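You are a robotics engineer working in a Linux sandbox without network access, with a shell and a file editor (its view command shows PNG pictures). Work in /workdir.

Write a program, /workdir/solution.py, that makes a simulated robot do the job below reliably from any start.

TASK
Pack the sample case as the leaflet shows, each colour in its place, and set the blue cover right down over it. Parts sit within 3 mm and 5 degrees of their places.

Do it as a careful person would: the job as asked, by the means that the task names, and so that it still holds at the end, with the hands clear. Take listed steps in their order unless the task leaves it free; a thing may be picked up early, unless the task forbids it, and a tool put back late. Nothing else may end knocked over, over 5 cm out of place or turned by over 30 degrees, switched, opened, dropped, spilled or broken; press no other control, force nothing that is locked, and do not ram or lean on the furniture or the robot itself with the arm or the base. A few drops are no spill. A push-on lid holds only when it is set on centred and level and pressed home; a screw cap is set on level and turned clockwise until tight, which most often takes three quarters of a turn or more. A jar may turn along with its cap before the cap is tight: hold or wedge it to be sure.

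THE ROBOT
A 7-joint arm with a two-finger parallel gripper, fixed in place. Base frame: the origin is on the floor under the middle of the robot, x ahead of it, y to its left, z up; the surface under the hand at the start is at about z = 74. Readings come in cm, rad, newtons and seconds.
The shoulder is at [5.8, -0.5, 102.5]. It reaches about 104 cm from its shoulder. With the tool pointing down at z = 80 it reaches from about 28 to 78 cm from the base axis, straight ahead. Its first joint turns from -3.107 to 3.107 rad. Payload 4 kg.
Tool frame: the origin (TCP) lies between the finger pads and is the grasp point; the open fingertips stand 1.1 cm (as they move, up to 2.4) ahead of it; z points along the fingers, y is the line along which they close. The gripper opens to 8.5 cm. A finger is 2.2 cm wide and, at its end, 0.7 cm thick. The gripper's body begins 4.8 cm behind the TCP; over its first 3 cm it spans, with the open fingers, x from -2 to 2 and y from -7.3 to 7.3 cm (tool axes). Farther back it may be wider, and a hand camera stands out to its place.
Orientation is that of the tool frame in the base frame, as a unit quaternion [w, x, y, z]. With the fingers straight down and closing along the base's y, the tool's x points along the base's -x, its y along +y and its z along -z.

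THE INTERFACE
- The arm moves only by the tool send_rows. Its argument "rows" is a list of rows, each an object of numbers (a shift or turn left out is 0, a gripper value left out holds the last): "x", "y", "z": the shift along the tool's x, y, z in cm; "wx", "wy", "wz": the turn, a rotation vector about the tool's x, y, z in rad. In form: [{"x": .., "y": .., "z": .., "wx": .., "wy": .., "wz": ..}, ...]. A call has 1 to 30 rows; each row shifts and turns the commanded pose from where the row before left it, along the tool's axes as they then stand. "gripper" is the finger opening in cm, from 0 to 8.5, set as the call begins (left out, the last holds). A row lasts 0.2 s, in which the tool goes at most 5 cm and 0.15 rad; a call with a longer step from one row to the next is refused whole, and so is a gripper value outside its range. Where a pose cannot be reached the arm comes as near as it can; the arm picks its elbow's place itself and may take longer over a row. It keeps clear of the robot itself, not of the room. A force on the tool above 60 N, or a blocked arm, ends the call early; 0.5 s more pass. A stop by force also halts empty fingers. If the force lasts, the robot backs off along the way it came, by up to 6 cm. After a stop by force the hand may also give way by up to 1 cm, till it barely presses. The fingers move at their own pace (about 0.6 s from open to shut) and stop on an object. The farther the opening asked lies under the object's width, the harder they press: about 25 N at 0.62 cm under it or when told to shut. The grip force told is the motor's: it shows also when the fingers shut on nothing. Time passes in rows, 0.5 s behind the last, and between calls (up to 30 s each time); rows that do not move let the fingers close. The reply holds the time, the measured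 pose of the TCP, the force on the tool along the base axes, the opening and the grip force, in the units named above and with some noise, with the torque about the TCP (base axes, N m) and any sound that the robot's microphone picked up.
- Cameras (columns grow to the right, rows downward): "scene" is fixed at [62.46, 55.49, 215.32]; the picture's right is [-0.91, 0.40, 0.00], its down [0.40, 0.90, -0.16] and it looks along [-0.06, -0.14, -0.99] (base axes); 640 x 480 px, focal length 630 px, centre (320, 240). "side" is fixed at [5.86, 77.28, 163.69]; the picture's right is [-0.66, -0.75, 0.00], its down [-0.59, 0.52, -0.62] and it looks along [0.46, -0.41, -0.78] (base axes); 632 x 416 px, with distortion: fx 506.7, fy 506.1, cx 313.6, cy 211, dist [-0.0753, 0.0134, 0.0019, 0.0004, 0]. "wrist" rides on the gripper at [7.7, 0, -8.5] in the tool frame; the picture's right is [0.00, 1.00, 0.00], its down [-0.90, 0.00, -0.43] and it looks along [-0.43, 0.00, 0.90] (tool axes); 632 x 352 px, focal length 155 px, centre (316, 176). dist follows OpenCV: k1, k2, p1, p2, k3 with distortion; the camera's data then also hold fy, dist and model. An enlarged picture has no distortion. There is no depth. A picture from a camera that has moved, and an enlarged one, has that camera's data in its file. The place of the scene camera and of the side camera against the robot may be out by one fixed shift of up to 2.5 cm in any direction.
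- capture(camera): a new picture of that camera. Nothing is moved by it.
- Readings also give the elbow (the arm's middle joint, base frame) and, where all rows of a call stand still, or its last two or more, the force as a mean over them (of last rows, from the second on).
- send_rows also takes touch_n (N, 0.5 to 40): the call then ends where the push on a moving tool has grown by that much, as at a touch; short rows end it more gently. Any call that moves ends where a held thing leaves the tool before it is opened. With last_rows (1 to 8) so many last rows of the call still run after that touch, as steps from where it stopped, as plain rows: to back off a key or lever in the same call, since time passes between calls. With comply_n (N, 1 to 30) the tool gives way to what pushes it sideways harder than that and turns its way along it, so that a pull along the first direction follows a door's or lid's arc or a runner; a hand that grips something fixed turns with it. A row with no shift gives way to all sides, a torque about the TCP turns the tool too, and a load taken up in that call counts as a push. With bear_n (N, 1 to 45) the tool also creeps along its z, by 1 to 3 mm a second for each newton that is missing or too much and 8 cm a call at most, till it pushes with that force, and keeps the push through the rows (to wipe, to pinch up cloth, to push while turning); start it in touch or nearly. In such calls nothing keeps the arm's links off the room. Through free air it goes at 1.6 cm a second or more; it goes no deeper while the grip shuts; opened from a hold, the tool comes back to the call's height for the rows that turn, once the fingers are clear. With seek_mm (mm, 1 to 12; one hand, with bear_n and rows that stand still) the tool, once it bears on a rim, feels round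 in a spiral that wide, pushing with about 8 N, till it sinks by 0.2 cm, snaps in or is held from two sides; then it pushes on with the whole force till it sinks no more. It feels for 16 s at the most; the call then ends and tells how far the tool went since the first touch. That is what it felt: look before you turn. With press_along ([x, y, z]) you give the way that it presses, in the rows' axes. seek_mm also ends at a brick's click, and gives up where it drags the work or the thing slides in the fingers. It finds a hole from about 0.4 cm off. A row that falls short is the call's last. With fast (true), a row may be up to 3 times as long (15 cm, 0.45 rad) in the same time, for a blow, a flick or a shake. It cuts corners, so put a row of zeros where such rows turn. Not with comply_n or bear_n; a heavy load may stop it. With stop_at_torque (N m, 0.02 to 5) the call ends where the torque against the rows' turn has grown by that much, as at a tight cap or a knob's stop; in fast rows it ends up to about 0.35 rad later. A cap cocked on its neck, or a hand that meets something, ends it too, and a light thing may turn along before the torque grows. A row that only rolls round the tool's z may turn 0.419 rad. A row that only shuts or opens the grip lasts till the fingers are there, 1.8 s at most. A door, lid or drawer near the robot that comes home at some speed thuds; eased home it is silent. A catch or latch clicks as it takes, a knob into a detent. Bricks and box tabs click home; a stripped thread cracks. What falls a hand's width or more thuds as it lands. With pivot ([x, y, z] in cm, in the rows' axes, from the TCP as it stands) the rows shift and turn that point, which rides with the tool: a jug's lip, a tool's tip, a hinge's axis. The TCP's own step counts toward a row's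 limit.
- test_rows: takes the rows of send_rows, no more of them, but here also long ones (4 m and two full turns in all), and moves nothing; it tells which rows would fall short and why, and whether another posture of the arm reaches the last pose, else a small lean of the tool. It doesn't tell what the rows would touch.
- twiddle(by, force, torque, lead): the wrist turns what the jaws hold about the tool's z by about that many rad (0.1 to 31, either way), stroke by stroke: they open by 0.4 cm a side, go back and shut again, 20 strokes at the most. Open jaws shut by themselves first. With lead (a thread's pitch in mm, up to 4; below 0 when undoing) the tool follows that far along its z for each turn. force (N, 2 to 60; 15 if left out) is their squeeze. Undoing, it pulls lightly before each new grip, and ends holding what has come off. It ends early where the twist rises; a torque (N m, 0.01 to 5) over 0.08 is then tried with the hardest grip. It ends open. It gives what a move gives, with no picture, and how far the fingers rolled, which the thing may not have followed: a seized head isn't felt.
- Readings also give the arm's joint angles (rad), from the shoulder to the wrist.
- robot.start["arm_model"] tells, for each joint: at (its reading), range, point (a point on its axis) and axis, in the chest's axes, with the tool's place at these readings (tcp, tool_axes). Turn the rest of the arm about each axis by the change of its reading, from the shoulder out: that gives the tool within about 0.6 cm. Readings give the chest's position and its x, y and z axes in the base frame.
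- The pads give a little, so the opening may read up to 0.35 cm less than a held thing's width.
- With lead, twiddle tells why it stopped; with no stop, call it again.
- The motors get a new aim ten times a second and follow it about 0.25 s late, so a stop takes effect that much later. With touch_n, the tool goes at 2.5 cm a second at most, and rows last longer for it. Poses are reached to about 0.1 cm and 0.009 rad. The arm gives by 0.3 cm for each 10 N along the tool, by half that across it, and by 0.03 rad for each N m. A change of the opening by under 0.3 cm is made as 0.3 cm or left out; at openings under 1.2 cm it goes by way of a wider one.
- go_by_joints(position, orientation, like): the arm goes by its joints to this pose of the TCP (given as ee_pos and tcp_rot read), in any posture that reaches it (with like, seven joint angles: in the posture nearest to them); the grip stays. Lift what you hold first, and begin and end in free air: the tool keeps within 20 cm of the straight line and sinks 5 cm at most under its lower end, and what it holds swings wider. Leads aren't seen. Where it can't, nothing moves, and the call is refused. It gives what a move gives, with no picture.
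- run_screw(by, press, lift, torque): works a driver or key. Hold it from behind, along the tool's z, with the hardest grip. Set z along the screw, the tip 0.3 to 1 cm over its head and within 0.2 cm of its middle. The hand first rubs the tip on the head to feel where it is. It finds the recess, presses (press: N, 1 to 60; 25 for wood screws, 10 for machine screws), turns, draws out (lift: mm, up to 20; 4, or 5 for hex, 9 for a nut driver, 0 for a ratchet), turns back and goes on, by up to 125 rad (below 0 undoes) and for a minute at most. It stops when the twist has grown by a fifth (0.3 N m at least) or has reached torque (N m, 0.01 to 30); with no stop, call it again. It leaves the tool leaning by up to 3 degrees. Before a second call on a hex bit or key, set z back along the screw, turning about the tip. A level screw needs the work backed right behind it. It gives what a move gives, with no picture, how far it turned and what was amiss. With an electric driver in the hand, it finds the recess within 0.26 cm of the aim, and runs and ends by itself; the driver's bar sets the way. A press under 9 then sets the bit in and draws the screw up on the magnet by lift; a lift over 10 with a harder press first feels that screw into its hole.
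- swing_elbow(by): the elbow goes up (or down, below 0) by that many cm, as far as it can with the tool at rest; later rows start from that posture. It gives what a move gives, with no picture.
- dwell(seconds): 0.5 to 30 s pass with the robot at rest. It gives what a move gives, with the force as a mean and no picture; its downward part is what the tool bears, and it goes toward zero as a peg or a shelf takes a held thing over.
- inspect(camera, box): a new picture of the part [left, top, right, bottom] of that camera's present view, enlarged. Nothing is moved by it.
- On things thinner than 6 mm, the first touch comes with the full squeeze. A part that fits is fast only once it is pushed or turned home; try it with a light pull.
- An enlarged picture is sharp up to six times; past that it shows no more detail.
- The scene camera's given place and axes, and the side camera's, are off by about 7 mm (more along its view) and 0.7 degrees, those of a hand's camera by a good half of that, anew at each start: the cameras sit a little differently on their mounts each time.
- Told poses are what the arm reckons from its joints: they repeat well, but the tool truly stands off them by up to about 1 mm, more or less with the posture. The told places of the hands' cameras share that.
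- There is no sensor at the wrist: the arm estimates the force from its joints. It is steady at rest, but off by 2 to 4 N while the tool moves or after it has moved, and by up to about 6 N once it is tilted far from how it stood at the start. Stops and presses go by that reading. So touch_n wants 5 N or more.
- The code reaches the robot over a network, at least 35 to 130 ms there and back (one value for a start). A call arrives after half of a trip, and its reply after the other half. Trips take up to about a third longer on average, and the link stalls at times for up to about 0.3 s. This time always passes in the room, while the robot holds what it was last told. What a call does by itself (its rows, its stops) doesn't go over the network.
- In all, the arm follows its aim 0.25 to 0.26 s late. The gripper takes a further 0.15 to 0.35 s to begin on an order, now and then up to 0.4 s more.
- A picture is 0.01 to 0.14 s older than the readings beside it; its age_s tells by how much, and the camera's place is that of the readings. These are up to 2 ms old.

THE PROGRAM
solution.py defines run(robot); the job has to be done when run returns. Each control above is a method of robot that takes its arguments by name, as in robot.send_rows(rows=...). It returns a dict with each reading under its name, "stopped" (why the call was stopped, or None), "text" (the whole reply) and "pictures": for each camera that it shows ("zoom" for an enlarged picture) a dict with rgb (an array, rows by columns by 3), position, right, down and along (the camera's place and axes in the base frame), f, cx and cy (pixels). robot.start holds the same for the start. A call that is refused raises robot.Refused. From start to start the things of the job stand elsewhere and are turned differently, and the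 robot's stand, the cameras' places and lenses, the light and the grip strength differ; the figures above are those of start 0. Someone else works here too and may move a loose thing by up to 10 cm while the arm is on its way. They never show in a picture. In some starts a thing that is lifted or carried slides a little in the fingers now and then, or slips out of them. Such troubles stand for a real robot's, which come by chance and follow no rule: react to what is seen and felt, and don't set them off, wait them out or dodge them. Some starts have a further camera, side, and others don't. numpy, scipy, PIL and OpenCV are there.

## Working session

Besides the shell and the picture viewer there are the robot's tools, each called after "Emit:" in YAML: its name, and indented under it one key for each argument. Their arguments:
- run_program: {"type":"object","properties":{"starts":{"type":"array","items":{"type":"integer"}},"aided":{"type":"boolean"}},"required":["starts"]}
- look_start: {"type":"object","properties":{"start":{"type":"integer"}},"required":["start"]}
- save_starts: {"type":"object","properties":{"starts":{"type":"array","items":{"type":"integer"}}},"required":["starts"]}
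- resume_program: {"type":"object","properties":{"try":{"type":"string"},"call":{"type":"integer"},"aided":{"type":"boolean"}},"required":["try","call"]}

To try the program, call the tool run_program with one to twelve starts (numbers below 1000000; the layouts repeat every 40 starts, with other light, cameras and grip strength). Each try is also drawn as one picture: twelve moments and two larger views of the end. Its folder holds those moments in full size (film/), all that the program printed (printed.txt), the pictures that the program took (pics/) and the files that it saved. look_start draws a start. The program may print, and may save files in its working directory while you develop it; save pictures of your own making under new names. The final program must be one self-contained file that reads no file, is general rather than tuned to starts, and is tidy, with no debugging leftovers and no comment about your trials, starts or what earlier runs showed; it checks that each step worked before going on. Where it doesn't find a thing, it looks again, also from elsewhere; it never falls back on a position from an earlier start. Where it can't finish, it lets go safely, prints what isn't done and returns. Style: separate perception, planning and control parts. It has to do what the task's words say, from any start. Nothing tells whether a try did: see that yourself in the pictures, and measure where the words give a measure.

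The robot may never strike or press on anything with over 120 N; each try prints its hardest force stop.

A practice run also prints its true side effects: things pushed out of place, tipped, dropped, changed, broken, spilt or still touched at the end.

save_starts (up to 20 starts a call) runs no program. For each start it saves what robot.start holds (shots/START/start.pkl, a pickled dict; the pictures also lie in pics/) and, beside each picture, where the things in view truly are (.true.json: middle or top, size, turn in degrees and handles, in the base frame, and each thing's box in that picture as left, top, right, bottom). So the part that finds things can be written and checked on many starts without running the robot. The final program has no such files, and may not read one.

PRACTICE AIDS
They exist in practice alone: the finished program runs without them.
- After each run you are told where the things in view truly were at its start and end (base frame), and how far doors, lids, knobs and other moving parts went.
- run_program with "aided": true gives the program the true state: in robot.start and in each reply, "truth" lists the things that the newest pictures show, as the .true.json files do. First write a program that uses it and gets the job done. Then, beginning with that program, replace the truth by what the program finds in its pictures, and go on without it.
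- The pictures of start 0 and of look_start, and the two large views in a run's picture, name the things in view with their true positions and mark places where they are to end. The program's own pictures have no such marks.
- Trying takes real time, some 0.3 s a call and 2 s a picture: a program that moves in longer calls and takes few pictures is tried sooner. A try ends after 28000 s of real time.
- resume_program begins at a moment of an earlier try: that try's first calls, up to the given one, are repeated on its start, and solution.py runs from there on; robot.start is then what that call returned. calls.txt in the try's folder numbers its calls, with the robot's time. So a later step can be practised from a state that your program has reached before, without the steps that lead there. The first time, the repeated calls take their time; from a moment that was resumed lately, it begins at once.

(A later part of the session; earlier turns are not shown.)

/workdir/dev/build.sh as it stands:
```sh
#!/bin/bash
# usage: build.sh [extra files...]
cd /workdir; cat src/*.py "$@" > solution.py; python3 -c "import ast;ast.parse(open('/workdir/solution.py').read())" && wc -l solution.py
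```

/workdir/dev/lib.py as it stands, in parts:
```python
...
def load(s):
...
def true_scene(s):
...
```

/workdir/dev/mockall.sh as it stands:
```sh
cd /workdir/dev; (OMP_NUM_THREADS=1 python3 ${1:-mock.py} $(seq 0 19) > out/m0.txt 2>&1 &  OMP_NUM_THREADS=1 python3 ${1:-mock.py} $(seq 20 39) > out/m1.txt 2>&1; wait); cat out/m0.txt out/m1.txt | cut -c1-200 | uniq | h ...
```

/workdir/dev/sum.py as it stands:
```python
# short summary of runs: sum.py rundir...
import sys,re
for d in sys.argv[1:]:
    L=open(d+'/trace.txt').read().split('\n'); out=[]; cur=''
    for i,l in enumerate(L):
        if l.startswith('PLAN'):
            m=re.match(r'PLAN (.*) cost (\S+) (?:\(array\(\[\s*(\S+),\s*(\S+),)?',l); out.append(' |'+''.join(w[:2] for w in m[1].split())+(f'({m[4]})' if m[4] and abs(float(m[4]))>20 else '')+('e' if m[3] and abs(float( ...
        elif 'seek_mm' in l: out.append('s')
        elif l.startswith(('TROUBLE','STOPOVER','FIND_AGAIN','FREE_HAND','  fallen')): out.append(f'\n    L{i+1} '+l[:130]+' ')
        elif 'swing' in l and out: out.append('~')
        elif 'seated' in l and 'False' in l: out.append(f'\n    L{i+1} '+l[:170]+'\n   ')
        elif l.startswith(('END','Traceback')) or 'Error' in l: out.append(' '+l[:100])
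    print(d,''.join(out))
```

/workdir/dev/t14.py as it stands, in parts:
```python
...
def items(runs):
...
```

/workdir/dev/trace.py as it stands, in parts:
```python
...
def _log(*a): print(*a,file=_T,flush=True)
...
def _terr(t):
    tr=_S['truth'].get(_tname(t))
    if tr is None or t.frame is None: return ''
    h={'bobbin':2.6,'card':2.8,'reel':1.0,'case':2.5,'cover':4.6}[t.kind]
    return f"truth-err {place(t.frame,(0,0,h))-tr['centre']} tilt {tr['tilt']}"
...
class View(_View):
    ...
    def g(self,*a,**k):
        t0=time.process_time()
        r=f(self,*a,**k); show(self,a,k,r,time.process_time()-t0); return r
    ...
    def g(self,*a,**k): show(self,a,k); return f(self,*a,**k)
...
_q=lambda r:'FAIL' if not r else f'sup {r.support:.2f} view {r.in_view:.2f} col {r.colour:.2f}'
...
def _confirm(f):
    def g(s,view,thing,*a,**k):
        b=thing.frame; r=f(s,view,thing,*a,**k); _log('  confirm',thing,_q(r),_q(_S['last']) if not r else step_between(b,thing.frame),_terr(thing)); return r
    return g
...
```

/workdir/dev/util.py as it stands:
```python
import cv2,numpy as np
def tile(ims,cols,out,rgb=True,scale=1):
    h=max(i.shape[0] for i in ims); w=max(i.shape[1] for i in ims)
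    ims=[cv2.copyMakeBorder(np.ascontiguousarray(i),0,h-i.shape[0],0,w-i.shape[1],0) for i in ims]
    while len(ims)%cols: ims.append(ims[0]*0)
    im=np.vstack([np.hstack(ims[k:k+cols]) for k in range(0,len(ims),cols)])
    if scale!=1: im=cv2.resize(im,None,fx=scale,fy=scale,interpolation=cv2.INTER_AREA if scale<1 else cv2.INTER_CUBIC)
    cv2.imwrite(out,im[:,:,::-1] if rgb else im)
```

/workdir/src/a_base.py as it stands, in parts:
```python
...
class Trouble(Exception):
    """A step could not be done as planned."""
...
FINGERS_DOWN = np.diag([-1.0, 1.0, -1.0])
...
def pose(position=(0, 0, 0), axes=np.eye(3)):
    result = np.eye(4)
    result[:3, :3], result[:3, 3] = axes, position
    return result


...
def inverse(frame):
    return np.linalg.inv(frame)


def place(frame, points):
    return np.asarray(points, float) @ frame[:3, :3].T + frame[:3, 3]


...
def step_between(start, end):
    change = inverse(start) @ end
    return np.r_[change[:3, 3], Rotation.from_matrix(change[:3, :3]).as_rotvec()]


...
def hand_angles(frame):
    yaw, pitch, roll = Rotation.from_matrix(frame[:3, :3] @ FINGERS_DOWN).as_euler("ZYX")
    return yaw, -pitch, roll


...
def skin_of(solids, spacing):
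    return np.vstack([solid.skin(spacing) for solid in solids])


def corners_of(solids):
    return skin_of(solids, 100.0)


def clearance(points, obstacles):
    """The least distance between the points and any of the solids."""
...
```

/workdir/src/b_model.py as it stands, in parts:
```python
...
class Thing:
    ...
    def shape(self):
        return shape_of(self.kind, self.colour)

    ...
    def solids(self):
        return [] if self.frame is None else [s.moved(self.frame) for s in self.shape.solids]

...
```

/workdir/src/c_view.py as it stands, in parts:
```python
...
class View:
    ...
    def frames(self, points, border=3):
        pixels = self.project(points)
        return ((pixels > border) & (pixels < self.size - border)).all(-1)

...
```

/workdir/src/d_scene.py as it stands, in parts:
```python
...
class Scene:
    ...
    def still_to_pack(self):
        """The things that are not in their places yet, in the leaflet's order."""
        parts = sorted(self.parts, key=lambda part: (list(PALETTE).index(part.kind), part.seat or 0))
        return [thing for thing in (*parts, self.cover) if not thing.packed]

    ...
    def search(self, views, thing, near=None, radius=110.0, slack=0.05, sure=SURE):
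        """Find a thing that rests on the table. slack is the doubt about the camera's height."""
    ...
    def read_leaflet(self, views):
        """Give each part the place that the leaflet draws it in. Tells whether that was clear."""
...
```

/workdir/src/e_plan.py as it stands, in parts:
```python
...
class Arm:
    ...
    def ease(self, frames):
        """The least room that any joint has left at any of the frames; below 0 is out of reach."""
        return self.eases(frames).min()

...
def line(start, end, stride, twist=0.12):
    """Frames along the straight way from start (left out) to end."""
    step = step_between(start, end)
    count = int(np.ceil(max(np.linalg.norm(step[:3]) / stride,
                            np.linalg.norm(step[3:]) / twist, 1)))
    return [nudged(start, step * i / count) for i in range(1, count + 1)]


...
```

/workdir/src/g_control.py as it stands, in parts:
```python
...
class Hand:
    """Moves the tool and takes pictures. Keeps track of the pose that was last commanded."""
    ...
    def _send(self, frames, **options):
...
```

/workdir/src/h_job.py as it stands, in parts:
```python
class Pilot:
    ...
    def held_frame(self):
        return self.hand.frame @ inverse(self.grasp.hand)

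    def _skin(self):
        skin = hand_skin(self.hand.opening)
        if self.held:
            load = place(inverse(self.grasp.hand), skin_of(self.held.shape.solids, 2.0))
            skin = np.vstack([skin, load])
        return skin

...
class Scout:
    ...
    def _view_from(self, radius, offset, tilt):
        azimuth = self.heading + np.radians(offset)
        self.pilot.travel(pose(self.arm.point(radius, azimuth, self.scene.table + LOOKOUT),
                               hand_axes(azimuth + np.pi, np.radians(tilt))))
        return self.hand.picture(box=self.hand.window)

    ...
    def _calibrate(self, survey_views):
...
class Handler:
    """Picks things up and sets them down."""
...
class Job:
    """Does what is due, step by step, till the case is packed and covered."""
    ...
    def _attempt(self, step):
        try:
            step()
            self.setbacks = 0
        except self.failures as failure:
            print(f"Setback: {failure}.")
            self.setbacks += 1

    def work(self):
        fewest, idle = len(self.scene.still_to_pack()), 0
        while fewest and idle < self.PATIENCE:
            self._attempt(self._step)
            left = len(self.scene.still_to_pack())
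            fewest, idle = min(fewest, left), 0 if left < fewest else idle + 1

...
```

```bash
cd /workdir/dev && cat > mock.py <<'EOF'
# whole job on true layouts with a perfect arm and no pictures
from lib import *
import lib
class MHand(Hand):
    def __init__(s,robot,arm): s.arm=arm; s.aim=pose(robot.start['ee_pos'],FINGERS_DOWN); s.op=8.5; s.window=None; s.notes=[]; s.rows=0; s.J=None; s.H=[]
    frame=property(lambda s:s.aim); opening=property(lambda s:s.op)
    def elbow_up(s): return s.rows>0
    def can_follow(s,f): return s.arm.ease(f)>-.15
    def follow(s,f,**k):
        st=np.array([step_between(a,b) for a,b in zip([s.aim,*f],f)]); who=sys._getframe(1).f_code.co_name
        if np.linalg.norm(st[:,:3],axis=1).max()>5 or np.linalg.norm(st[:,3:],axis=1).max()>.15: s.notes.append('LONG')
        if s.arm.ease(f)<-.15: s.notes.append(f'ease{s.arm.ease(f):.2f}:{who}:{sys._getframe(2).f_code.co_name}')
        P=s.J.pilot
        if who=='travel' and P.held in P.scene.parts:
            fine=[g for a,b in zip([s.aim,*f],f) for g in line(a,b,.5)]; skin=np.vstack([P._skin(),place(inverse(P.grasp.hand),skin_of(P.held.shape.solids,.5))])
            c=clearance(np.array([place(g,skin) for g in fine]),P.scene.solids(P.held))
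            if c<.9: s.notes.append(f'close{c:.2f}:{P.held}')
            s.H+=[place(g,skin)[:,2].min()-74 for g in f]
        s.aim=f[-1]; s.rows+=len(f)
    def feel(s,t,*a): s.follow(line(s.aim,t,1)); return False
    def grip(s,o): s.op=o if o else s.J.want
    def wait(s,t): pass
    def swing_to(s,t):
        if s.rows: s.notes.append('swing:'+sys._getframe(2).f_code.co_name)
        s.aim=t; s.rows+=1
    def picture(s,*a,**k): return None
lib.Hand=MHand
def mock(s):
    sc,arm=true_scene(s); st=pickle.load(open(f'/workdir/shots/{s}/start.pkl','rb'))
    for t in list(sc.things):
        t.lost=False
        if t.frame is None: sc.things.remove(t); sc.parts.remove(t)
    sc.area=ConvexHull(corners_of(sc.solids())[:,:2]).equations
    old=lib.Scene; lib.Scene=lambda:sc
    J=Job(type('R',(),dict(start=st,Refused=KeyError))); lib.Scene=old; J.hand.J=J
    sc.confirm=sc.search=sc.seated=sc.read_leaflet=sc.refine=lambda *a,**k:True; sc.share_in_view=lambda *a:0
    def see(*a): J.pilot.held.frame=J.pilot.held_frame(); return None,True
    J.handler._see_hold=see
    take=J.handler.take
    def tk(t,g,f): J.want=g.width; take(t,g,f)
    J.handler.take=tk
    van=J.planner.vantage
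    def vn(t,g,h,o):
        r=van(t,g,h,o); d=np.linalg.norm(r[:3,3]-o[:3,3])
        if d>0 and t.kind!='cover': J.hand.notes.append(f'v{d:.0f}{t.kind[0]}{np.degrees(hand_angles(g.hand)[1]):.0f}')
        return r
    J.planner.vantage=vn
    return J
if __name__=='__main__':
  for s in map(int,sys.argv[1:]):
    J=mock(s); sc=J.scene; t0=time.time()
    try:
        for st in J.scout.SURVEY: J.scout._view_from(*st)
        lib.calibrate=lambda *a:(np.zeros(6),sc.case.frame,0)
        J.scout._calibrate([]); J.scout.read_leaflet(); J.work()
        for st in J.scout.SURVEY+J.scout.WIDER: J.scout._view_from(*st)
    except Trouble as e: print('FAILED',e)
    print(s,J.hand.rows,len(sc.still_to_pack()),np.percentile(J.hand.H,[25,50,75,100]).round(1),' '.join(J.hand.notes),f'{time.time()-t0:.0f}s',flush=True)
EOF
time bash mockall.sh
```

```text
0 1126 0 [2.6 4.6 7.4 7.8] swing:_view_from 9s
1 1176 0 [3.6 7.4 7.4 7.8] swing:_view_from 8s
2 1144 0 [4.9 7.4 7.4 8. ] swing:_view_from 8s
3 1142 0 [3.6 6.  7.4 7.8] swing:_view_from 8s
4 1283 0 [4.9 7.4 7.4 7.8] swing:_view_from 9s
5 1238 0 [3.6 7.4 7.4 8. ] swing:_view_from 8s
6 1267 0 [3.7 7.4 7.4 8. ] swing:_view_from 9s
7 1342 0 [3.6 7.4 7.4 8. ] swing:_view_from 10s
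8 1171 0 [ 5.5  7.4  7.8 10.2] swing:_view_from 9s
9 1133 0 [3.6 6.2 7.4 8. ] swing:_view_from 9s
10 1303 0 [2.6 4.9 7.4 7.8] swing:_view_from 9s
11 1289 0 [4.9 7.4 7.4 7.8] swing:_view_from 9s
12 1233 0 [3.6 7.4 7.4 8. ] swing:_view_from 9s
13 1111 0 [4.  7.4 7.4 8. ] swing:_view_from 7s
14 1122 0 [3.6 4.9 7.4 7.8] swing:_view_from 8s
15 1167 0 [3.6 7.4 7.4 8. ]  9s
16 1109 0 [2.6 3.6 7.1 8. ] swing:_view_from 8s
17 1166 0 [3.6 7.1 7.4 8. ] swing:_view_from 9s
18 1361 0 [3.6 7.4 7.4 7.8] swing:_view_from 10s
19 1253 0 [3.7 7.4 7.4 8. ]  10s
20 1023 0 [3.6 6.  7.4 7.8] swing:_view_from 8s
21 1290 0 [3.6 6.  7.4 8. ] swing:_view_from 9s
22 1230 0 [2.9 7.1 7.4 7.8] swing:_view_from 9s
23 1050 0 [ 3.6  6.2  7.8 10.7] swing:_view_from 8s
24 1073 0 [3.6 6.2 7.8 8. ]  9s
25 1208 0 [3.6 7.4 7.4 7.8] swing:_view_from 9s
26 1123 0 [3.6 7.4 7.4 8. ] swing:_view_from 8s
27 1139 0 [3.6 5.6 7.4 7.8] swing:_view_from 8s
28 1256 0 [3.6 6.  7.4 7.8] swing:_view_from 10s
29 1167 0 [3.6 7.1 7.4 7.8] swing:_view_from 8s
30 1241 0 [3.6 5.3 7.4 8. ] swing:_view_from 9s
31 1106 0 [ 3.6  6.   7.4 10.2] swing:_view_from 7s
32 1302 0 [ 3.6  6.   7.4 10.2] swing:_view_from 11s
33 1146 0 [4.9 7.4 7.4 7.8] swing:_view_from 9s
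34 1067 0 [3.6 7.4 7.4 8. ] swing:_view_from 8s
35 1145 0 [3.6 6.  7.4 7.8] swing:_view_from 9s
36 1331 0 [6.  7.4 7.4 8. ] swing:_view_from 10s
37 1102 0 [3.6 6.  7.4 8. ]  8s
38 1244 0 [2.6 3.6 7.4 7.8] swing:_view_from 10s
39 1035 0 [2.6 4.9 7.4 8. ] swing:_view_from 7s
real	2m56.519s
user	5m44.213s
sys	0m2.062s
```

```bash
cd /workdir/dev && cat > drop.py <<'EOF'


# ---------------- development: emulated drops (not part of the final program) ----------------
_D={'rng':None,'at':None,'P':{'bobbin':.3,'card':.35,'reel':.5,'cover':.5},'n':{}}
_take0=Handler.take
def _take(s,thing,grasp,frame):
    if _D['rng'] is None: _D['rng']=np.random.default_rng(int(np.asarray(s.hand.robot.start['pictures']['wrist']['rgb']).sum())+_SALT)
    _take0(s,thing,grasp,frame); r=_D['rng']
    _D['at']=r.uniform(-.15,1) if not _D['n'].get(thing) and r.random()<_D['P'][thing.kind] else None
    _D['n'][thing]=1
Handler.take=_take
_SALT=1
_follow0=Hand.follow
def _follow(s,frames,**k):
    P=_S['packer'].pilot; who=sys._getframe(1).f_code.co_name
    if P.held and _D['at'] is not None and (who=='travel' or who=='rise' and _D['at']<0):
        i=len(frames)//2 if who=='rise' else int(max(0,_D['at'])*min(len(frames)-1,29)); _D['at']=None
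        if i: s._send(frames[:i])
        _log('DROP',P.held,'from',P.held_frame()[:3,3].round(1))
        try: s._send(frames[i:i+4],gripper=min(8.5,s.opening+.9))
        except Trouble: pass
        s.grip(0.0); raise Trouble('what the fingers held has slipped out')
    _follow0(s,frames,**k)
Hand.follow=_follow
def _work(s):
    sc=s.scene; fewest,idle=len(sc.still_to_pack()),0
    while fewest:
        s._attempt(s._step); left=len(sc.still_to_pack())
        fewest,idle=min(fewest,left),0 if left<fewest else idle+1
        if idle>=10 or idle>=3 and s.setbacks>=2 and not s.pilot.held:
            lost=[t for t in sc.parts if t.lost]; t=(lost or sc.still_to_pack())[0]; _log('GIVEUP',t)
            if t is sc.cover or s.pilot.held or sc.area is None: return
            sc.parts.remove(t); idle=s.setbacks=0; fewest=len(sc.still_to_pack())
            if t.lost: sc.things.remove(t)
Job.work=_work
EOF
python3 - <<'EOF'
s=open('/workdir/dev/trace.py').read()
s=s.replace("""b=thing.frame; r=f(s,view,thing,*a,**k); _log('  confirm',thing,_q(r),_q(_S['last']) if not r else step_between(b,thing.frame),_terr(thing)); return r""",
"""b=thing.frame; r=f(s,view,thing,*a,**k); _log(' ',f.__name__,thing,'' if r else 'FAIL',_q(_S['last']),step_between(b,thing.frame) if r else '',_terr(thing)); return r""")
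open('/workdir/dev/trace.py','w').write(s)
s=open('/workdir/dev/sum.py').read()
s=s.replace("""        elif l.startswith(('TROUBLE','STOPOVER','FIND_AGAIN','FREE_HAND','  fallen')): out.append(f'\\n    L{i+1} '+l[:130]+' ')""",
"""        elif l.startswith('DROP'): out.append(f'\\n  L{i+1} '+l); drop=True
        elif 'slipped out' in l: out.append('' if drop else f'\\n  L{i+1} REAL-SLIP'); drop=False
        elif l.startswith('FIND_AGAIN'): out.append(' F'+''.join(w[:2] for w in l.split()[1:]))
        elif l.startswith('STOPOVER'): out.append(' STOP')
        elif l.startswith('  fallen'):
            m=re.search(r'sup (\\S+).*?(?:err (.*) tilt (\\S+))? lean (\\S+)',l); out.append(f" f({m[1]} lean {m[4]}"+(f" tilt {m[3]} e {max(abs(float(x)) for x in m[2].strip('[]').split()):.1f})" if m[2] else ')') if m else ' f-')
        elif l.startswith(('TROUBLE','GIVEUP')): out.append(f'\\n    L{i+1} '+l[:110].replace('TROUBLE ','')+' ')""").replace("out=[]; cur=''","out=[]; drop=False")
open('/workdir/dev/sum.py','w').write(s)
EOF
cd /workdir && dev/build.sh dev/trace.py dev/drop.py && python3 dev/sum.py runs/017_start1 | head -8 | cut -c1-200
```

```text
2238 solution.py
runs/017_start1  |blbo
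  L64 REAL-SLIP Fblbo f(0.85 lean 1.53 tilt 90 e 0.1) |blbo STOP |blbo(-45) Fca
  L121 REAL-SLIP Fblbo f- f-
    L168 there is no place to look from  Fblbo f-
    L205 the blue bobbin was not found  Fblbo f- f-
    L249 the blue bobbin was not found  Fblbo f- f-
    L293 the blue bobbin was not found  Fblbo f- f-
    L337 the blue bobbin was not found  Fblbo f- f-
```

Emit:
run_program:
  starts: [3,5,6,7,8,9]
  aided: true

```text
start 3: the program ran to its end; ended at 206 s after 137 calls; force stops 0; side effects: none; picture: runs/018_start3/film.png
truly, at the start (base frame, cm): sample case middle [71.9, 24.4, 76.5], turned -96.0 degrees; blue silk bobbin middle [48.2, 40.2, 76.6], turned -85.0 degrees; yellow silk bobbin middle [57.5, 53.3, 76.6], turned 53.0 degrees; red silk bobbin middle [55.3, 43.0, 76.6], turned 0.0 degrees; green silk bobbin middle [52.7, 32.9, 76.6], turned 76.0 degrees; orange silk bobbin middle [44.2, 68.1, 76.6], turned -2.0 degrees; purple silk bobbin middle [42.2, 40.0, 76.6], turned 76.0 degrees; pink wool card middle [65.7, 3.5, 77.3], turned -90.0 degrees; teal wool card middle [56.7, 3.5, 77.3], turned -90.0 degrees; cream wool card middle [70.2, 3.5, 77.3], turned -90.0 degrees; brown wool card middle [61.2, 3.5, 77.3], turned -90.0 degrees; green braid reel middle [48.9, 22.4, 75.0], turned 108.0 degrees; red braid reel middle [66.1, -6.6, 75.0], turned -123.0 degrees; case cover middle [74.5, 66.5, 78.6], turned -116.0 degrees
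truly, at the end (base frame, cm): sample case middle [72.0, 24.4, 76.5], turned -96.0 degrees; blue silk bobbin middle [77.6, 33.4, 77.8], turned -54.0 degrees; yellow silk bobbin middle [60.5, 25.3, 75.3], turned 84.0 degrees; red silk bobbin middle [55.3, 43.0, 76.6], turned 0.0 degrees; green silk bobbin middle [52.7, 32.9, 76.6], turned 76.0 degrees; orange silk bobbin middle [44.2, 68.1, 76.6], turned -2.0 degrees; purple silk bobbin middle [42.2, 40.0, 76.6], turned 76.0 degrees; pink wool card middle [65.7, 3.5, 77.3], turned -90.0 degrees; teal wool card middle [56.7, 3.5, 77.3], turned -90.0 degrees; cream wool card middle [70.2, 3.5, 77.3], turned -90.0 degrees; brown wool card middle [61.2, 3.5, 77.3], turned -90.0 degrees; green braid reel middle [48.9, 22.4, 75.0], turned 108.0 degrees; red braid reel middle [66.1, -6.6, 75.0], turned -123.0 degrees; case cover middle [74.5, 66.5, 78.6], turned -116.0 degrees; leaflet middle [99.2, 27.4, 87.3], turned -88.0 degrees
Setback: what the fingers held has slipped out.
Setback: it found no way there; nothing moved.
Setback: it found no way there; nothing moved.
Setback: it found no way there; nothing moved.
Setback: it found no way there; nothing moved.
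Setback: it found no way there; nothing moved.
Setback: it found no way there; nothing moved.
Setback: it found no way there; nothing moved.
Setback: it found no way there; nothing moved.
Not in place: yellow bobbin, red bobbin, green bobbin, orange bobbin, purple bobbin, brown card, cream card, teal card, pink card, green reel, red reel, cover.

start 5: the program ran to its end; ended at 703 s after 455 calls; force stops 0; side effects: none; picture: runs/018_start5/film.png
truly, at the start (base frame, cm): sample case middle [66.5, 18.4, 76.5], turned -108.0 degrees; blue silk bobbin middle [44.0, 38.3, 76.6], turned 154.0 degrees; yellow silk bobbin middle [52.3, 56.5, 76.6], turned -42.0 degrees; red silk bobbin middle [45.3, 62.0, 76.6], turned 66.0 degrees; green silk bobbin middle [50.1, 30.4, 76.6], turned -91.0 degrees; orange silk bobbin middle [41.2, 48.1, 76.6], turned 80.0 degrees; purple silk bobbin middle [40.6, 28.5, 76.6], turned 130.0 degrees; pink wool card middle [60.7, -1.5, 77.3], turned -90.0 degrees; teal wool card middle [51.8, -1.5, 77.3], turned -90.0 degrees; cream wool card middle [65.2, -1.5, 77.3], turned -90.0 degrees; brown wool card middle [56.2, -1.5, 77.3], turned -90.0 degrees; green braid reel middle [43.4, 6.4, 75.0], turned 83.0 degrees; red braid reel middle [71.8, -7.6, 75.0], turned -174.0 degrees; case cover middle [68.1, 53.0, 78.6], turned -85.0 degrees
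truly, at the end (base frame, cm): sample case middle [66.6, 18.5, 76.5], turned -107.0 degrees; blue silk bobbin middle [73.8, 26.3, 77.8], turned 106.0 degrees; yellow silk bobbin middle [72.8, 22.6, 77.8], turned -31.0 degrees; red silk bobbin middle [71.6, 19.0, 77.8], turned 73.0 degrees; green silk bobbin middle [70.5, 15.3, 77.8], turned -63.0 degrees; orange silk bobbin middle [69.5, 11.7, 77.8], turned 88.0 degrees; purple silk bobbin middle [68.3, 8.0, 77.8], turned 141.0 degrees; pink wool card middle [63.2, 27.9, 78.0], turned 73.0 degrees; teal wool card middle [65.5, 27.1, 78.0], turned 73.0 degrees; cream wool card middle [67.9, 26.4, 78.0], turned 73.0 degrees; brown wool card middle [70.2, 25.7, 78.0], turned 73.0 degrees; green braid reel middle [63.9, 19.1, 77.6], turned 143.0 degrees; red braid reel middle [61.7, 11.9, 77.6], turned -159.0 degrees; case cover middle [66.7, 18.5, 79.8], turned -107.0 degrees; leaflet middle [90.6, 21.4, 87.3], turned -92.0 degrees
Setback: what the fingers held has slipped out.
Setback: what the fingers held has slipped out.
Setback: what the fingers held has slipped out.
Setback: what the fingers held has slipped out.
Setback: the cover has moved.
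The case is packed and covered.

start 6: the program ran to its end; ended at 1116 s after 649 calls; force stops 0; side effects: none; picture: runs/018_start6/film.png
truly, at the start (base frame, cm): sample case middle [55.6, 23.0, 76.5], turned -90.0 degrees; blue silk bobbin middle [69.5, 31.0, 76.6], turned 148.0 degrees; yellow silk bobbin middle [43.8, 52.6, 76.6], turned 139.0 degrees; red silk bobbin middle [67.8, 20.4, 76.6], turned 141.0 degrees; green silk bobbin middle [37.0, 19.5, 76.6], turned -23.0 degrees; orange silk bobbin middle [38.7, 49.7, 76.6], turned -43.0 degrees; purple silk bobbin middle [46.3, 43.3, 76.6], turned 175.0 degrees; pink wool card middle [55.7, -1.5, 77.3], turned -90.0 degrees; teal wool card middle [46.7, -1.5, 77.3], turned -90.0 degrees; cream wool card middle [60.2, -1.5, 77.3], turned -90.0 degrees; brown wool card middle [51.2, -1.5, 77.3], turned -90.0 degrees; green braid reel middle [68.5, 7.0, 75.0], turned 168.0 degrees; red braid reel middle [73.7, -7.1, 75.0], turned 15.0 degrees; case cover middle [57.8, 60.7, 78.6], turned -78.0 degrees
truly, at the end (base frame, cm): sample case middle [54.8, 22.0, 76.5], turned -80.0 degrees; blue silk bobbin middle [57.7, 32.2, 77.8], turned 157.0 degrees; yellow silk bobbin middle [58.4, 28.5, 77.8], turned 149.0 degrees; red silk bobbin middle [59.1, 24.7, 77.8], turned -150.0 degrees; green silk bobbin middle [59.8, 21.0, 77.8], turned 33.0 degrees; orange silk bobbin middle [60.5, 17.3, 77.8], turned -18.0 degrees; purple silk bobbin middle [61.2, 13.4, 77.8], turned -136.0 degrees; pink wool card middle [47.2, 28.7, 78.0], turned 100.0 degrees; teal wool card middle [46.9, 20.5, 76.5], turned 10.0 degrees; cream wool card middle [52.0, 29.6, 78.0], turned 100.0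 degrees; brown wool card middle [54.3, 30.0, 78.0], turned -80.0 degrees; green braid reel middle [41.8, 43.3, 75.0], turned -150.0 degrees; red braid reel middle [53.5, 13.8, 77.6], turned 26.0 degrees; case cover middle [30.9, 15.6, 78.6], turned -79.0 degrees
Setback: what the fingers held has slipped out.
Setback: what the fingers held has slipped out.
Setback: the teal card is out of reach.
Setback: the teal card is out of reach.
Setback: the green reel would not go into its place.
Setback: the green reel would not go into its place.
Setback: the green reel would not go into its place.
Setback: the green reel would not go into its place.
Setback: the green reel would not go into its place.
Setback: the cover has moved.
Setback: what the fingers held has slipped out.
Setback: the cover cannot be set down as it is held.
Setback: there is no room to set the cover down.
Setback: there is no room to set the cover down.
Setback: there is no room to set the cover down.
Setback: there is no room to set the cover down.
Setback: there is no room to set the cover down.
Setback: there is no room to set the cover down.
Not in place: cover.

start 7: the program ran to its end; ended at 738 s after 457 calls; force stops 0; side effects: none; picture: runs/018_start7/film.png
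truly, at the start (base frame, cm): sample case middle [52.8, 16.5, 76.5], turned -84.0 degrees; blue silk bobbin middle [68.7, 7.6, 76.6], turned 173.0 degrees; yellow silk bobbin middle [46.7, 50.7, 76.6], turned -147.0 degrees; red silk bobbin middle [37.3, 11.1, 76.6], turned -34.0 degrees; green silk bobbin middle [38.4, 36.2, 76.6], turned 111.0 degrees; orange silk bobbin middle [38.3, 50.8, 76.6], turned -154.0 degrees; purple silk bobbin middle [39.4, 56.1, 76.6], turned 112.0 degrees; pink wool card middle [55.8, -6.5, 77.3], turned -90.0 degrees; teal wool card middle [46.8, -6.5, 77.3], turned -90.0 degrees; cream wool card middle [60.2, -6.5, 77.3], turned -90.0 degrees; brown wool card middle [51.3, -6.5, 77.3], turned -90.0 degrees; green braid reel middle [36.4, 0.8, 75.0], turned 15.0 degrees; red braid reel middle [56.9, -22.0, 75.0], turned 93.0 degrees; case cover middle [64.5, 44.2, 78.6], turned 180.0 degrees
truly, at the end (base frame, cm): sample case middle [52.7, 16.5, 76.5], turned -84.0 degrees; blue silk bobbin middle [56.3, 26.5, 77.8], turned 158.0 degrees; yellow silk bobbin middle [56.8, 22.7, 77.8], turned -102.0 degrees; red silk bobbin middle [57.2, 18.9, 77.8], turned 26.0 degrees; green silk bobbin middle [57.6, 15.2, 77.8], turned -158.0 degrees; orange silk bobbin middle [58.1, 11.3, 77.8], turned 95.0 degrees; purple silk bobbin middle [58.4, 7.5, 77.8], turned 123.0 degrees; pink wool card middle [45.9, 23.7, 78.0], turned 97.0 degrees; teal wool card middle [48.3, 24.0, 78.0], turned 97.0 degrees; cream wool card middle [50.7, 24.3, 78.0], turned 96.0 degrees; brown wool card middle [53.1, 24.5, 78.0], turned 97.0 degrees; green braid reel middle [50.0, 16.0, 77.6], turned 78.0 degrees; red braid reel middle [50.9, 8.4, 77.6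], turned 130.0 degrees; case cover middle [52.8, 16.5, 79.8], turned -84.0 degrees; leaflet middle [82.3, 5.1, 87.3], turned -88.0 degrees
Setback: what the fingers held has slipped out.
Setback: the blue bobbin has moved.
Setback: what the fingers held has slipped out.
Setback: what the fingers held has slipped out.
Setback: what the fingers held has slipped out.
Setback: what the fingers held has slipped out.
Setback: the cover has moved.
The case is packed and covered.

start 8: the program ran to its end; ended at 775 s after 474 calls; force stops 0; side effects: none; picture: runs/018_start8/film.png
truly, at the start (base frame, cm): sample case middle [57.0, 26.7, 76.5], turned -95.0 degrees; blue silk bobbin middle [36.3, 30.8, 76.6], turned -123.0 degrees; yellow silk bobbin middle [38.2, 36.2, 76.6], turned -82.0 degrees; red silk bobbin middle [37.1, 56.9, 76.6], turned -146.0 degrees; green silk bobbin middle [42.8, 47.9, 76.6], turned 90.0 degrees; orange silk bobbin middle [46.0, 74.6, 76.6], turned 88.0 degrees; purple silk bobbin middle [35.8, 66.8, 76.6], turned 93.0 degrees; pink wool card middle [55.7, 3.5, 77.3], turned -90.0 degrees; teal wool card middle [46.7, 3.5, 77.3], turned -90.0 degrees; cream wool card middle [60.2, 3.5, 77.3], turned -90.0 degrees; brown wool card middle [51.2, 3.5, 77.3], turned -90.0 degrees; green braid reel middle [67.2, 2.8, 75.0], turned 3.0 degrees; red braid reel middle [41.0, -10.5, 75.0], turned -116.0 degrees; case cover middle [58.4, 55.9, 78.6], turned -84.0 degrees
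truly, at the end (base frame, cm): sample case middle [57.1, 26.8, 76.5], turned -95.0 degrees; blue silk bobbin middle [62.6, 35.9, 77.8], turned -179.0 degrees; yellow silk bobbin middle [62.2, 32.1, 77.8], turned -60.0 degrees; red silk bobbin middle [61.9, 28.3, 77.8], turned -142.0 degrees; green silk bobbin middle [61.6, 24.5, 77.8], turned 115.0 degrees; orange silk bobbin middle [61.2, 20.7, 77.8], turned 98.0 degrees; purple silk bobbin middle [60.9, 16.9, 77.8], turned -131.0 degrees; pink wool card middle [51.8, 35.2, 78.0], turned -95.0 degrees; teal wool card middle [54.2, 35.0, 78.0], turned -95.0 degrees; cream wool card middle [56.4, 34.8, 78.0], turned -95.0 degrees; brown wool card middle [59.0, 34.6, 78.0], turned -95.0 degrees; green braid reel middle [54.3, 26.8, 77.6], turned 119.0 degrees; red braid reel middle [53.6, 19.3, 77.6], turned -65.0 degrees; case cover middle [57.1, 26.8, 79.8], turned 85.0 degrees; leaflet middle [82.0, 29.3, 87.3], turned -84.0 degrees
Setback: what the fingers held has slipped out.
Setback: what the fingers held has slipped out.
Setback: what the fingers held has slipped out.
Setback: what the fingers held has slipped out.
The case is packed and covered.

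start 9: the program ran to its end; ended at 919 s after 573 calls; force stops 0; side effects: none; picture: runs/018_start9/film.png
truly, at the start (base frame, cm): sample case middle [60.2, 17.6, 76.5], turned -55.0 degrees; blue silk bobbin middle [39.2, 17.1, 76.6], turned 120.0 degrees; yellow silk bobbin middle [41.4, 51.4, 76.6], turned 22.0 degrees; red silk bobbin middle [37.7, 25.7, 76.6], turned 46.0 degrees; green silk bobbin middle [42.3, 58.0, 76.6], turned 78.0 degrees; orange silk bobbin middle [43.0, 44.7, 76.6], turned 109.0 degrees; purple silk bobbin middle [43.0, 29.4, 76.6], turned -135.0 degrees; pink wool card middle [60.7, -1.5, 77.3], turned -90.0 degrees; teal wool card middle [51.8, -1.5, 77.3], turned -90.0 degrees; cream wool card middle [65.2, -1.5, 77.3], turned -90.0 degrees; brown wool card middle [56.2, -1.5, 77.3], turned -90.0 degrees; green braid reel middle [50.0, -15.3, 75.0], turned 43.0 degrees; red braid reel middle [77.4, -13.6, 75.0], turned 50.0 degrees; case cover middle [61.4, 51.6, 78.6], turned 101.0 degrees
truly, at the end (base frame, cm): sample case middle [60.1, 17.6, 76.5], turned -55.0 degrees; blue silk bobbin middle [58.4, 28.0, 77.8], turned -133.0 degrees; yellow silk bobbin middle [60.6, 25.0, 77.8], turned -74.0 degrees; red silk bobbin middle [62.9, 21.9, 77.8], turned -22.0 degrees; green silk bobbin middle [65.0, 18.8, 77.8], turned 130.0 degrees; orange silk bobbin middle [67.2, 15.6, 77.8], turned 32.0 degrees; purple silk bobbin middle [69.5, 12.5, 77.8], turned -97.0 degrees; pink wool card middle [50.6, 20.6, 78.0], turned -55.0 degrees; teal wool card middle [52.6, 22.0, 78.0], turned -55.0 degrees; cream wool card middle [54.7, 23.5, 78.0], turned -55.0 degrees; brown wool card middle [56.0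, 25.0, 78.6], turned -56.0 degrees; green braid reel middle [58.0, 15.7, 77.6], turned 11.0 degrees; red braid reel middle [62.3, 9.6, 77.6], turned 55.0 degrees; case cover middle [57.8, 39.4, 82.2], turned 108.0 degrees; leaflet middle [93.1, 26.9, 87.3], turned -81.0 degrees
Setback: what the fingers held has slipped out.
Setback: what the fingers held has slipped out.
Setback: what the fingers held has slipped out.
Setback: what the fingers held has slipped out.
Setback: what the fingers held has slipped out.
Setback: the brown card has moved.
Setback: the brown card has moved.
Setback: the brown card has moved.
Setback: the brown card has moved.
Setback: what the fingers held has slipped out.
Setback: what the fingers held has slipped out.
Setback: there is no place to look from.
Setback: there is no place to look from.
Not in place: cover.
```

```bash
cd /workdir && python3 dev/sum.py runs/018_start* | cut -c1-240
```

```text
runs/018_start3  |blbo |yebo
  L97 DROP yellow bobbin from [67.4 43.4 76. ] Fyebo f(0.91 lean 1.58 tilt 90 e 0.2) |yebo(-55)
    L133 it found no way there; nothing moved 
    L137 it found no way there; nothing moved 
    L141 it found no way there; nothing moved 
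    L145 it found no way there; nothing moved 
    L149 it found no way there; nothing moved 
    L153 it found no way there; nothing moved 
    L157 it found no way there; nothing moved 
    L158 GIVEUP yellow bobbin 
    L162 it found no way there; nothing moved  END real 195 cpu 29
runs/018_start5  |blbo |yebo |rebos |grbos |orbos |pubos |brca |crca
  L280 DROP cream card from [65.3 -1.4 75.3] Fcrca f(0.97 lean 0.02 tilt 0 e 0.1) |crca |teca |pica
  L374 DROP pink card from [62.7  4.9 77.6] Fpica f(0.85 lean 1.57 tilt 90 e 0.0) |pica(-50)e~ |grre
  L436 DROP green reel from [61.8 17.3 79.8] Fgrre~ f(0.83 lean 0.02 tilt 0 e 0.0) |grre |rere
  L498 DROP red reel from [71.8 -7.6 76.5] Frere f(0.78 lean 0.03 tilt 0 e 0.1) |rere |co(-30)e
    L572 the cover has moved  |coe END real 575 cpu 53
runs/018_start6  |blbo~s |yebo |rebos |grbo |orbos |pubos |brca
  L252 DROP brown card from [57.4 23.5 81.6] Fbrca f(0.89 lean 1.57 tilt 90 e 0.1) |brca(-55)e~ |crca |teca
  L349 DROP teal card from [53.  19.8 80.1] Fteca~ f(0.89 lean 1.54 tilt 90 e 0.1) |teca
    L369 the teal card is out of reach  |teca
    L371 the teal card is out of reach 
    L372 GIVEUP teal card  |picas |grresss
    L457 the green reel would not go into its place  |grre
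    L510 the green reel would not go into its place  |grre
    L563 the green reel would not go into its place  |grresss
    L625 the green reel would not go into its place  |grresss
    L691 the green reel would not go into its place 
    L703 GIVEUP green reel  |rere |co(-35)~
    L759 the cover has moved ~ |co
  L794 DROP cover from [36.1 21.2 82.7] Fco f(0.97 lean 0.00 tilt 0 e 0.1) |co~s
    L861 the cover cannot be set down as it is held 
    L863 there is no room to set the cover down 
    L865 there is no room to set the cover down 
    L867 there is no room to set the cover down 
    L869 there is no room to set the cover down 
    L871 there is no room to set the cover down 
    L872 GIVEUP cover 
    L874 there is no room to set the cover down  END real 1144 cpu 69
runs/018_start7  |blbo
  L64 DROP blue bobbin from [68.8  7.7 74.9] |blbo
    L86 the blue bobbin has moved  |blbo |yebo |rebos |grbo
  L192 DROP green bobbin from [51.8 24.5 81.5] Fgrbo f(0.87 lean 0.01 tilt 0 e 0.1) |grbo |orbo |pubos |brca
  L315 DROP brown card from [51.2 -6.4 75.3] Fbrca f(0.67 lean 0.06 tilt 0 e 0.1) |brcas |crca |teca |pica |grre
  L476 DROP green reel from [49.3 15.1 80.1]
  L482 REAL-SLIP Fgrre f(0.85 lean 0.01 tilt 0 e 0.1) |grre |rere |co
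    L582 the cover has moved ~ |co END real 604 cpu 57
runs/018_start8  |blbo~
  L70 DROP blue bobbin from [46.3 34.  77.6] Fblbo f(0.88 lean 1.57 tilt 90 e 0.1) |blbo(-55) |yebo |rebos |grbo |orbo(-30)s |pubo
  L254 DROP purple bobbin from [42.4 61.1 76.9] Fpubo f(0.78 lean 1.57 tilt 90 e 0.1) |pubo(-55) |brca |crca |teca |picas |grre
  L439 DROP green reel from [60.8 18.3 81.5] Fgrre f(0.79 lean 0.02 tilt 0 e 0.0) |grre |rere~ |co(-25)
  L550 DROP cover from [50.3 40.5 82.6] Fco f(0.98 lean 0.29 tilt 16 e 0.1) STOP |cos END real 654 cpu 51
runs/018_start9  |blbo
  L66 DROP blue bobbin from [56.1 26.6 77.5] Fblbo f(0.92 lean 1.19 tilt 68 e 0.1) |blbo(-40)~
    L115   seated blue bobbin False sup 0.46 view 1.00 col 1.00 [ 0.    0.    0.    0.    0.   -2.88] truth-err [-0.061 -0.026  0.057] tilt 0
    |yebo~ |rebo |grbo
  L204 DROP green bobbin from [62.6 28.9 81.6] Fgrbo f(0.80 lean 1.83 tilt 104 e 0.1) |grbo(-60) |orbo
  L264 DROP orange bobbin from [42.9 44.6 74.9] |orbo |pubo
  L321 DROP purple bobbin from [59.8 21.4 81.4] Fpubo f(0.89 lean 1.56 tilt 90 e 0.1) |pubo STOP~ |pubos |brcas |crcas |teca |pica |grre
  L560 DROP green reel from [55.5 -3.5 76.6] Fgrre f(0.84 lean 0.01 tilt 0 e 0.1) |grre |rere
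    L650   seated brown card False sup 0.47 view 0.75 col 0.95 [-0.    -0.    -0.013 -0.    -0.001  3.137] truth-err [ 0.193 -0.437 -0.535] tilt 18
    Fbrca~ |brcae
    L669 the brown card has moved  Fbrca |brcae
    L682 the brown card has moved  Fbrca |brcae
    L695 the brown card has moved  Fbrca |brcae
    L708 the brown card has moved  Fbrca
    L713 GIVEUP brown card  |coe~
  L747 DROP cover from [60.4 43.  82.6] Fco f(0.98 lean 0.31 tilt 18 e 0.1) STOP
  L777 REAL-SLIP Fco
    L783 there is no place to look from  Fco
    L785 there is no place to look from 
    L786 GIVEUP cover  END real 713 cpu 66
```

```bash
cd /workdir && sed -n '118,134p' runs/018_start3/trace.txt | cut -c1-200; echo; sed -n '562,580p' runs/018_start5/trace.txt | cut -c1-200;  echo; sed -n '575,583p' runs/018_start7/trace.txt | cut -c1-200; echo;  sed -n '752,760p' runs/018_start6/trace.txt | cut -c1-200; grep -h -i -E "someone|moved|shift" runs/018_start*/printed.txt | sort | uniq -c; ls runs/018_start5
```

```text
  picture 22 zoom 2.4
  confirm yellow bobbin  sup 0.81 view 1.00 col 0.75 [ 0.016  0.014 -0.227 -0.001 -0.     0.   ] truth-err [-0.024  0.07  -0.107] tilt 90
    #91 t144.4 rows 1  at [70.75 41.88 85.95] err [ 0.029 -0.002  0.02   0.     0.004  0.001] F [-2.9 -0.2  1.7] w 4.59 
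    #92 t147.9 rows 14 {'touch_n': 12} at [70.68 41.89 79.32] err [-0.041  0.008 -0.022  0.     0.004  0.001] F [-3.   0.2  2. ] w 4.59 
    #93 t150.3 rows 9 {'touch_n': 10} at [70.68 41.89 76.97] err [-0.041  0.008  0.105  0.     0.004  0.001] F [-2.7  1.1  2.9] w 4.59 
    #94 t152.1 rows 1 {'gripper': 0.0} at [70.67 41.88 76.94] err [-0.034 -0.005  0.033  0.003 -0.004  0.   ] F [-3.1  1.1  1.4] w 2.57 
INSERT case
    #96 t153.9 rows 5  at [70.63 41.84 79.14] err [-0.074 -0.045  0.055  0.001 -0.003  0.002] F [-0.1 -0.5  2.5] w 2.57 
    #97 t160.5 rows 30  at [66.56 26.14 85.26] err [-0.046  0.011  0.096  0.003 -0.002 -0.005] F [-5.2  1.3  0.8] w 2.57 
    #98 t162.1 rows 5  at [69.69 25.96 86.33] err [-0.02  -0.058  0.057  0.001 -0.001 -0.006] F [-4.6  1.   2.2] w 2.57 
  picture 23 zoom 1.8
  in_hand yellow bobbin sup 0.83 view 0.77 col 0.95 [ 0.093  0.008 -0.001 -0.001  0.     0.   ] truth-err [-0.088 -0.086 -0.24 ] tilt 179 0.0s
  confirm case  sup 0.86 view 0.49 col 0.84 [ 0.066  0.023 -0.02  -0.    -0.     0.009] truth-err [-0.166 -0.163 -0.005] tilt 0
    #100 t164.0 rows 6  at [69.67 26.   89.68] err [-0.022  0.005  0.078  0.002 -0.002 -0.004] F [-3.2  2.2  1.8] w 2.57 
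    #102 t166.7 rows 10  at [ 63.38  23.44 107.99] err [-0.011  0.011 -0.031 -0.002 -0.     0.002] F [-3.6  0.3  1.7] w 2.57 
TROUBLE it found no way there; nothing moved
FREE_HAND

  seated cream card True sup 1.00 view 0.73 col 0.74 [ 0.041 -0.087  0.045 -0.082  0.001  0.006] truth-err [ 0.088  0.    -0.039] tilt 4
  seated red reel True sup 0.90 view 0.81 col 0.99 [-0.018  0.008  0.001 -0.002 -0.001 -1.047] truth-err [ 0.057 -0.058 -0.036] tilt 0
  seated green reel True sup 0.91 view 0.81 col 0.91 [ 0.    -0.008  0.003 -0.     0.    -0.524] truth-err [ 0.043  0.002 -0.051] tilt 0
PLAN cover cost 1.60 (array([90, -30, 0])) [0.   0.   8.45] w7.0 0.1s
TAKE cover
    #419 t650.1 rows 1 {'gripper': 8.5} at [51.17  9.23 92.36] err [ 0.011 -0.008  0.018 -0.005  0.001 -0.002] F [ 1.3 -0.4 -0.1] w 8.53 
    #421 t655.1 rows 20  at [67.73 53.   84.85] err [-0.01   0.04  -0.005 -0.    -0.     0.   ] F [ 1.5 -1.6 -0.2] w 8.53 
  picture 83 zoom 1.1
  confirm cover FAIL sup 0.29 view 0.73 col 0.29  truth-err [ 0.649  6.602 -0.152] tilt 0
  search cover sup 0.87 view 0.62 col 0.95 truth-err [ 0.108 -0.112 -0.117] tilt 0 0.2s
TROUBLE the cover has moved
CHECK_PACKED
    #424 t658.4 rows 12  at [56.42 30.73 92.43] err [ 0.032 -0.045  0.055  0.001  0.002  0.001] F [ 0.6 -0.5 -1.5] w 8.53 
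  picture 84 zoom 2.2
    #427 t662.5 rows 16  at [51.24  9.19 92.46] err [ 0.022  0.01   0.081  0.    -0.004 -0.   ] F [-2.2  0.2  0.7] w 8.53 
  picture 85 zoom 2.2
  confirm case  sup 0.83 view 0.99 col 0.89 [ 0.027  0.012 -0.029 -0.     0.    -0.   ] truth-err [ 0.089 -0.053 -0.086] tilt 0
  confirm case  sup 0.82 view 0.98 col 0.83 [-0.055 -0.046  0.014 -0.    -0.     0.   ] truth-err [ 0.061  0.013 -0.072] tilt 0
  seated red bobbin True sup 0.74 view 0.68 col 0.94 [-0.001 -0.033 -0.02  -0.011  0.001 -0.262] truth-err [ 0.106 -0.035 -0.103] tilt 0

PLAN cover cost 0.58 (array([0, -15, 0])) [0.   0.   8.45] w1.8 0.0s
TAKE cover
    #419 t665.5 rows 1 {'gripper': 4.2} at [44.18  0.85 92.46] err [-0.008  0.022 -0.059 -0.001 -0.001  0.002] F [ 0.5 -2.1  0.9] w 4.2 
    #421 t670.4 rows 21  at [63.94 44.35 85.6 ] err [-0.013  0.01  -0.101  0.002  0.005  0.001] F [-2.2 -1.8  3.3] w 4.2 
  picture 81 zoom 1.0
  confirm cover FAIL sup 0.24 view 0.70 col 0.58  truth-err [ 0.322 -1.563  0.013] tilt 0
  search cover sup 0.91 view 0.61 col 0.80 truth-err [-0.008  0.117 -0.003] tilt 0 0.2s
TROUBLE the cover has moved
CHECK_PACKED

    #563 t963.7 rows 1 {'gripper': 4.2} at [46.55  4.03 92.59] err [-0.006 -0.026 -0.004 -0.001 -0.002 -0.003] F [ 1.   0.2 -2. ] w 4.26 
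    #565 t965.9 rows 8  at [ 46.6    4.11 108.05] err [ 0.044  0.054  0.016 -0.002 -0.    -0.002] F [ 1.4  0.  -0.9] w 4.26 
    swing [ 46.811  46.755 108.002] [0.56, 0.56, -0.04, 1.166, -0.578, 1.223, 1.335]
    #567 t974.8 rows 14  at [57.98 59.78 86.05] err [ 0.04   0.13   0.126 -0.003 -0.003  0.   ] F [ 2.4  0.8 -0.3] w 4.26 
  picture 107 zoom 1.2
  confirm cover FAIL sup 0.15 view 0.64 col 0.16  truth-err [ 7.024  4.263 -0.053] tilt 0
  search cover sup 0.96 view 0.60 col 0.97 truth-err [-0.054 -0.074  0.017] tilt 0 0.2s
TROUBLE the cover has moved
CHECK_PACKED
      8 Setback: it found no way there; nothing moved.
      1 Setback: the blue bobbin has moved.
      4 Setback: the brown card has moved.
      3 Setback: the cover has moved.
calls.txt
film
film.png
pics
pics.pkl
printed.txt
solution.py
trace.txt
```

```bash
cd /workdir && cat > dev/moves.py <<'EOF'
# which things truly moved while neither held nor just handled
import sys,pickle,numpy as np
for r in sys.argv[1:]:
    P=pickle.load(open(r+'/pics.pkl','rb')); last={}
    for n,p in enumerate(P):
        for k,t in p['truth'].items():
            c=np.array(t['centre'])
            if k in last and k in('case cover','sample case') and np.abs(c-last[k][0]).max()>.35 and c[2]<78.7:
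                print(r[-10:],k,'pic',last[k][1],'->',n,last[k][0],c,last[k][2],t['yaw'],'held',p['held'] and p['held'][0])
            last[k]=(c,n,t['yaw'])
EOF
python3 dev/moves.py runs/018_start* runs/017_start* runs/016_start*
```

```text
018_start5 case cover pic 16 -> 17 [68.1 53.  78.6] [67.3 47.  78.6] -85.0 -85.0 held None
018_start5 case cover pic 17 -> 18 [67.3 47.  78.6] [67.6 46.1 78.6] -85.0 -85.0 held yellow bobbin
018_start6 sample case pic 63 -> 64 [55.7 23.2 76.5] [55.6 22.8 76.5] -90.0 -88.0 held green reel
018_start6 sample case pic 96 -> 97 [54.5 22.2 76.5] [54.3 21.7 76.5] -82.0 -81.0 held green reel
018_start6 case cover pic 106 -> 107 [57.8 60.7 78.6] [50.7 56.4 78.6] -78.0 -77.0 held None
018_start6 case cover pic 110 -> 111 [50.7 56.4 78.6] [34.6 19.3 78.6] -77.0 -80.0 held None
018_start6 sample case pic 119 -> 120 [54.  21.8 76.5] [54.8 22.  76.5] -80.0 -80.0 held cover
018_start7 case cover pic 13 -> 14 [64.5 44.2 78.6] [64.1 45.9 78.6] 180.0 173.0 held blue bobbin
018_start8 case cover pic 84 -> 85 [47.2 59.  86.6] [47.2 59.  78.6] 113.0 113.0 held None
```

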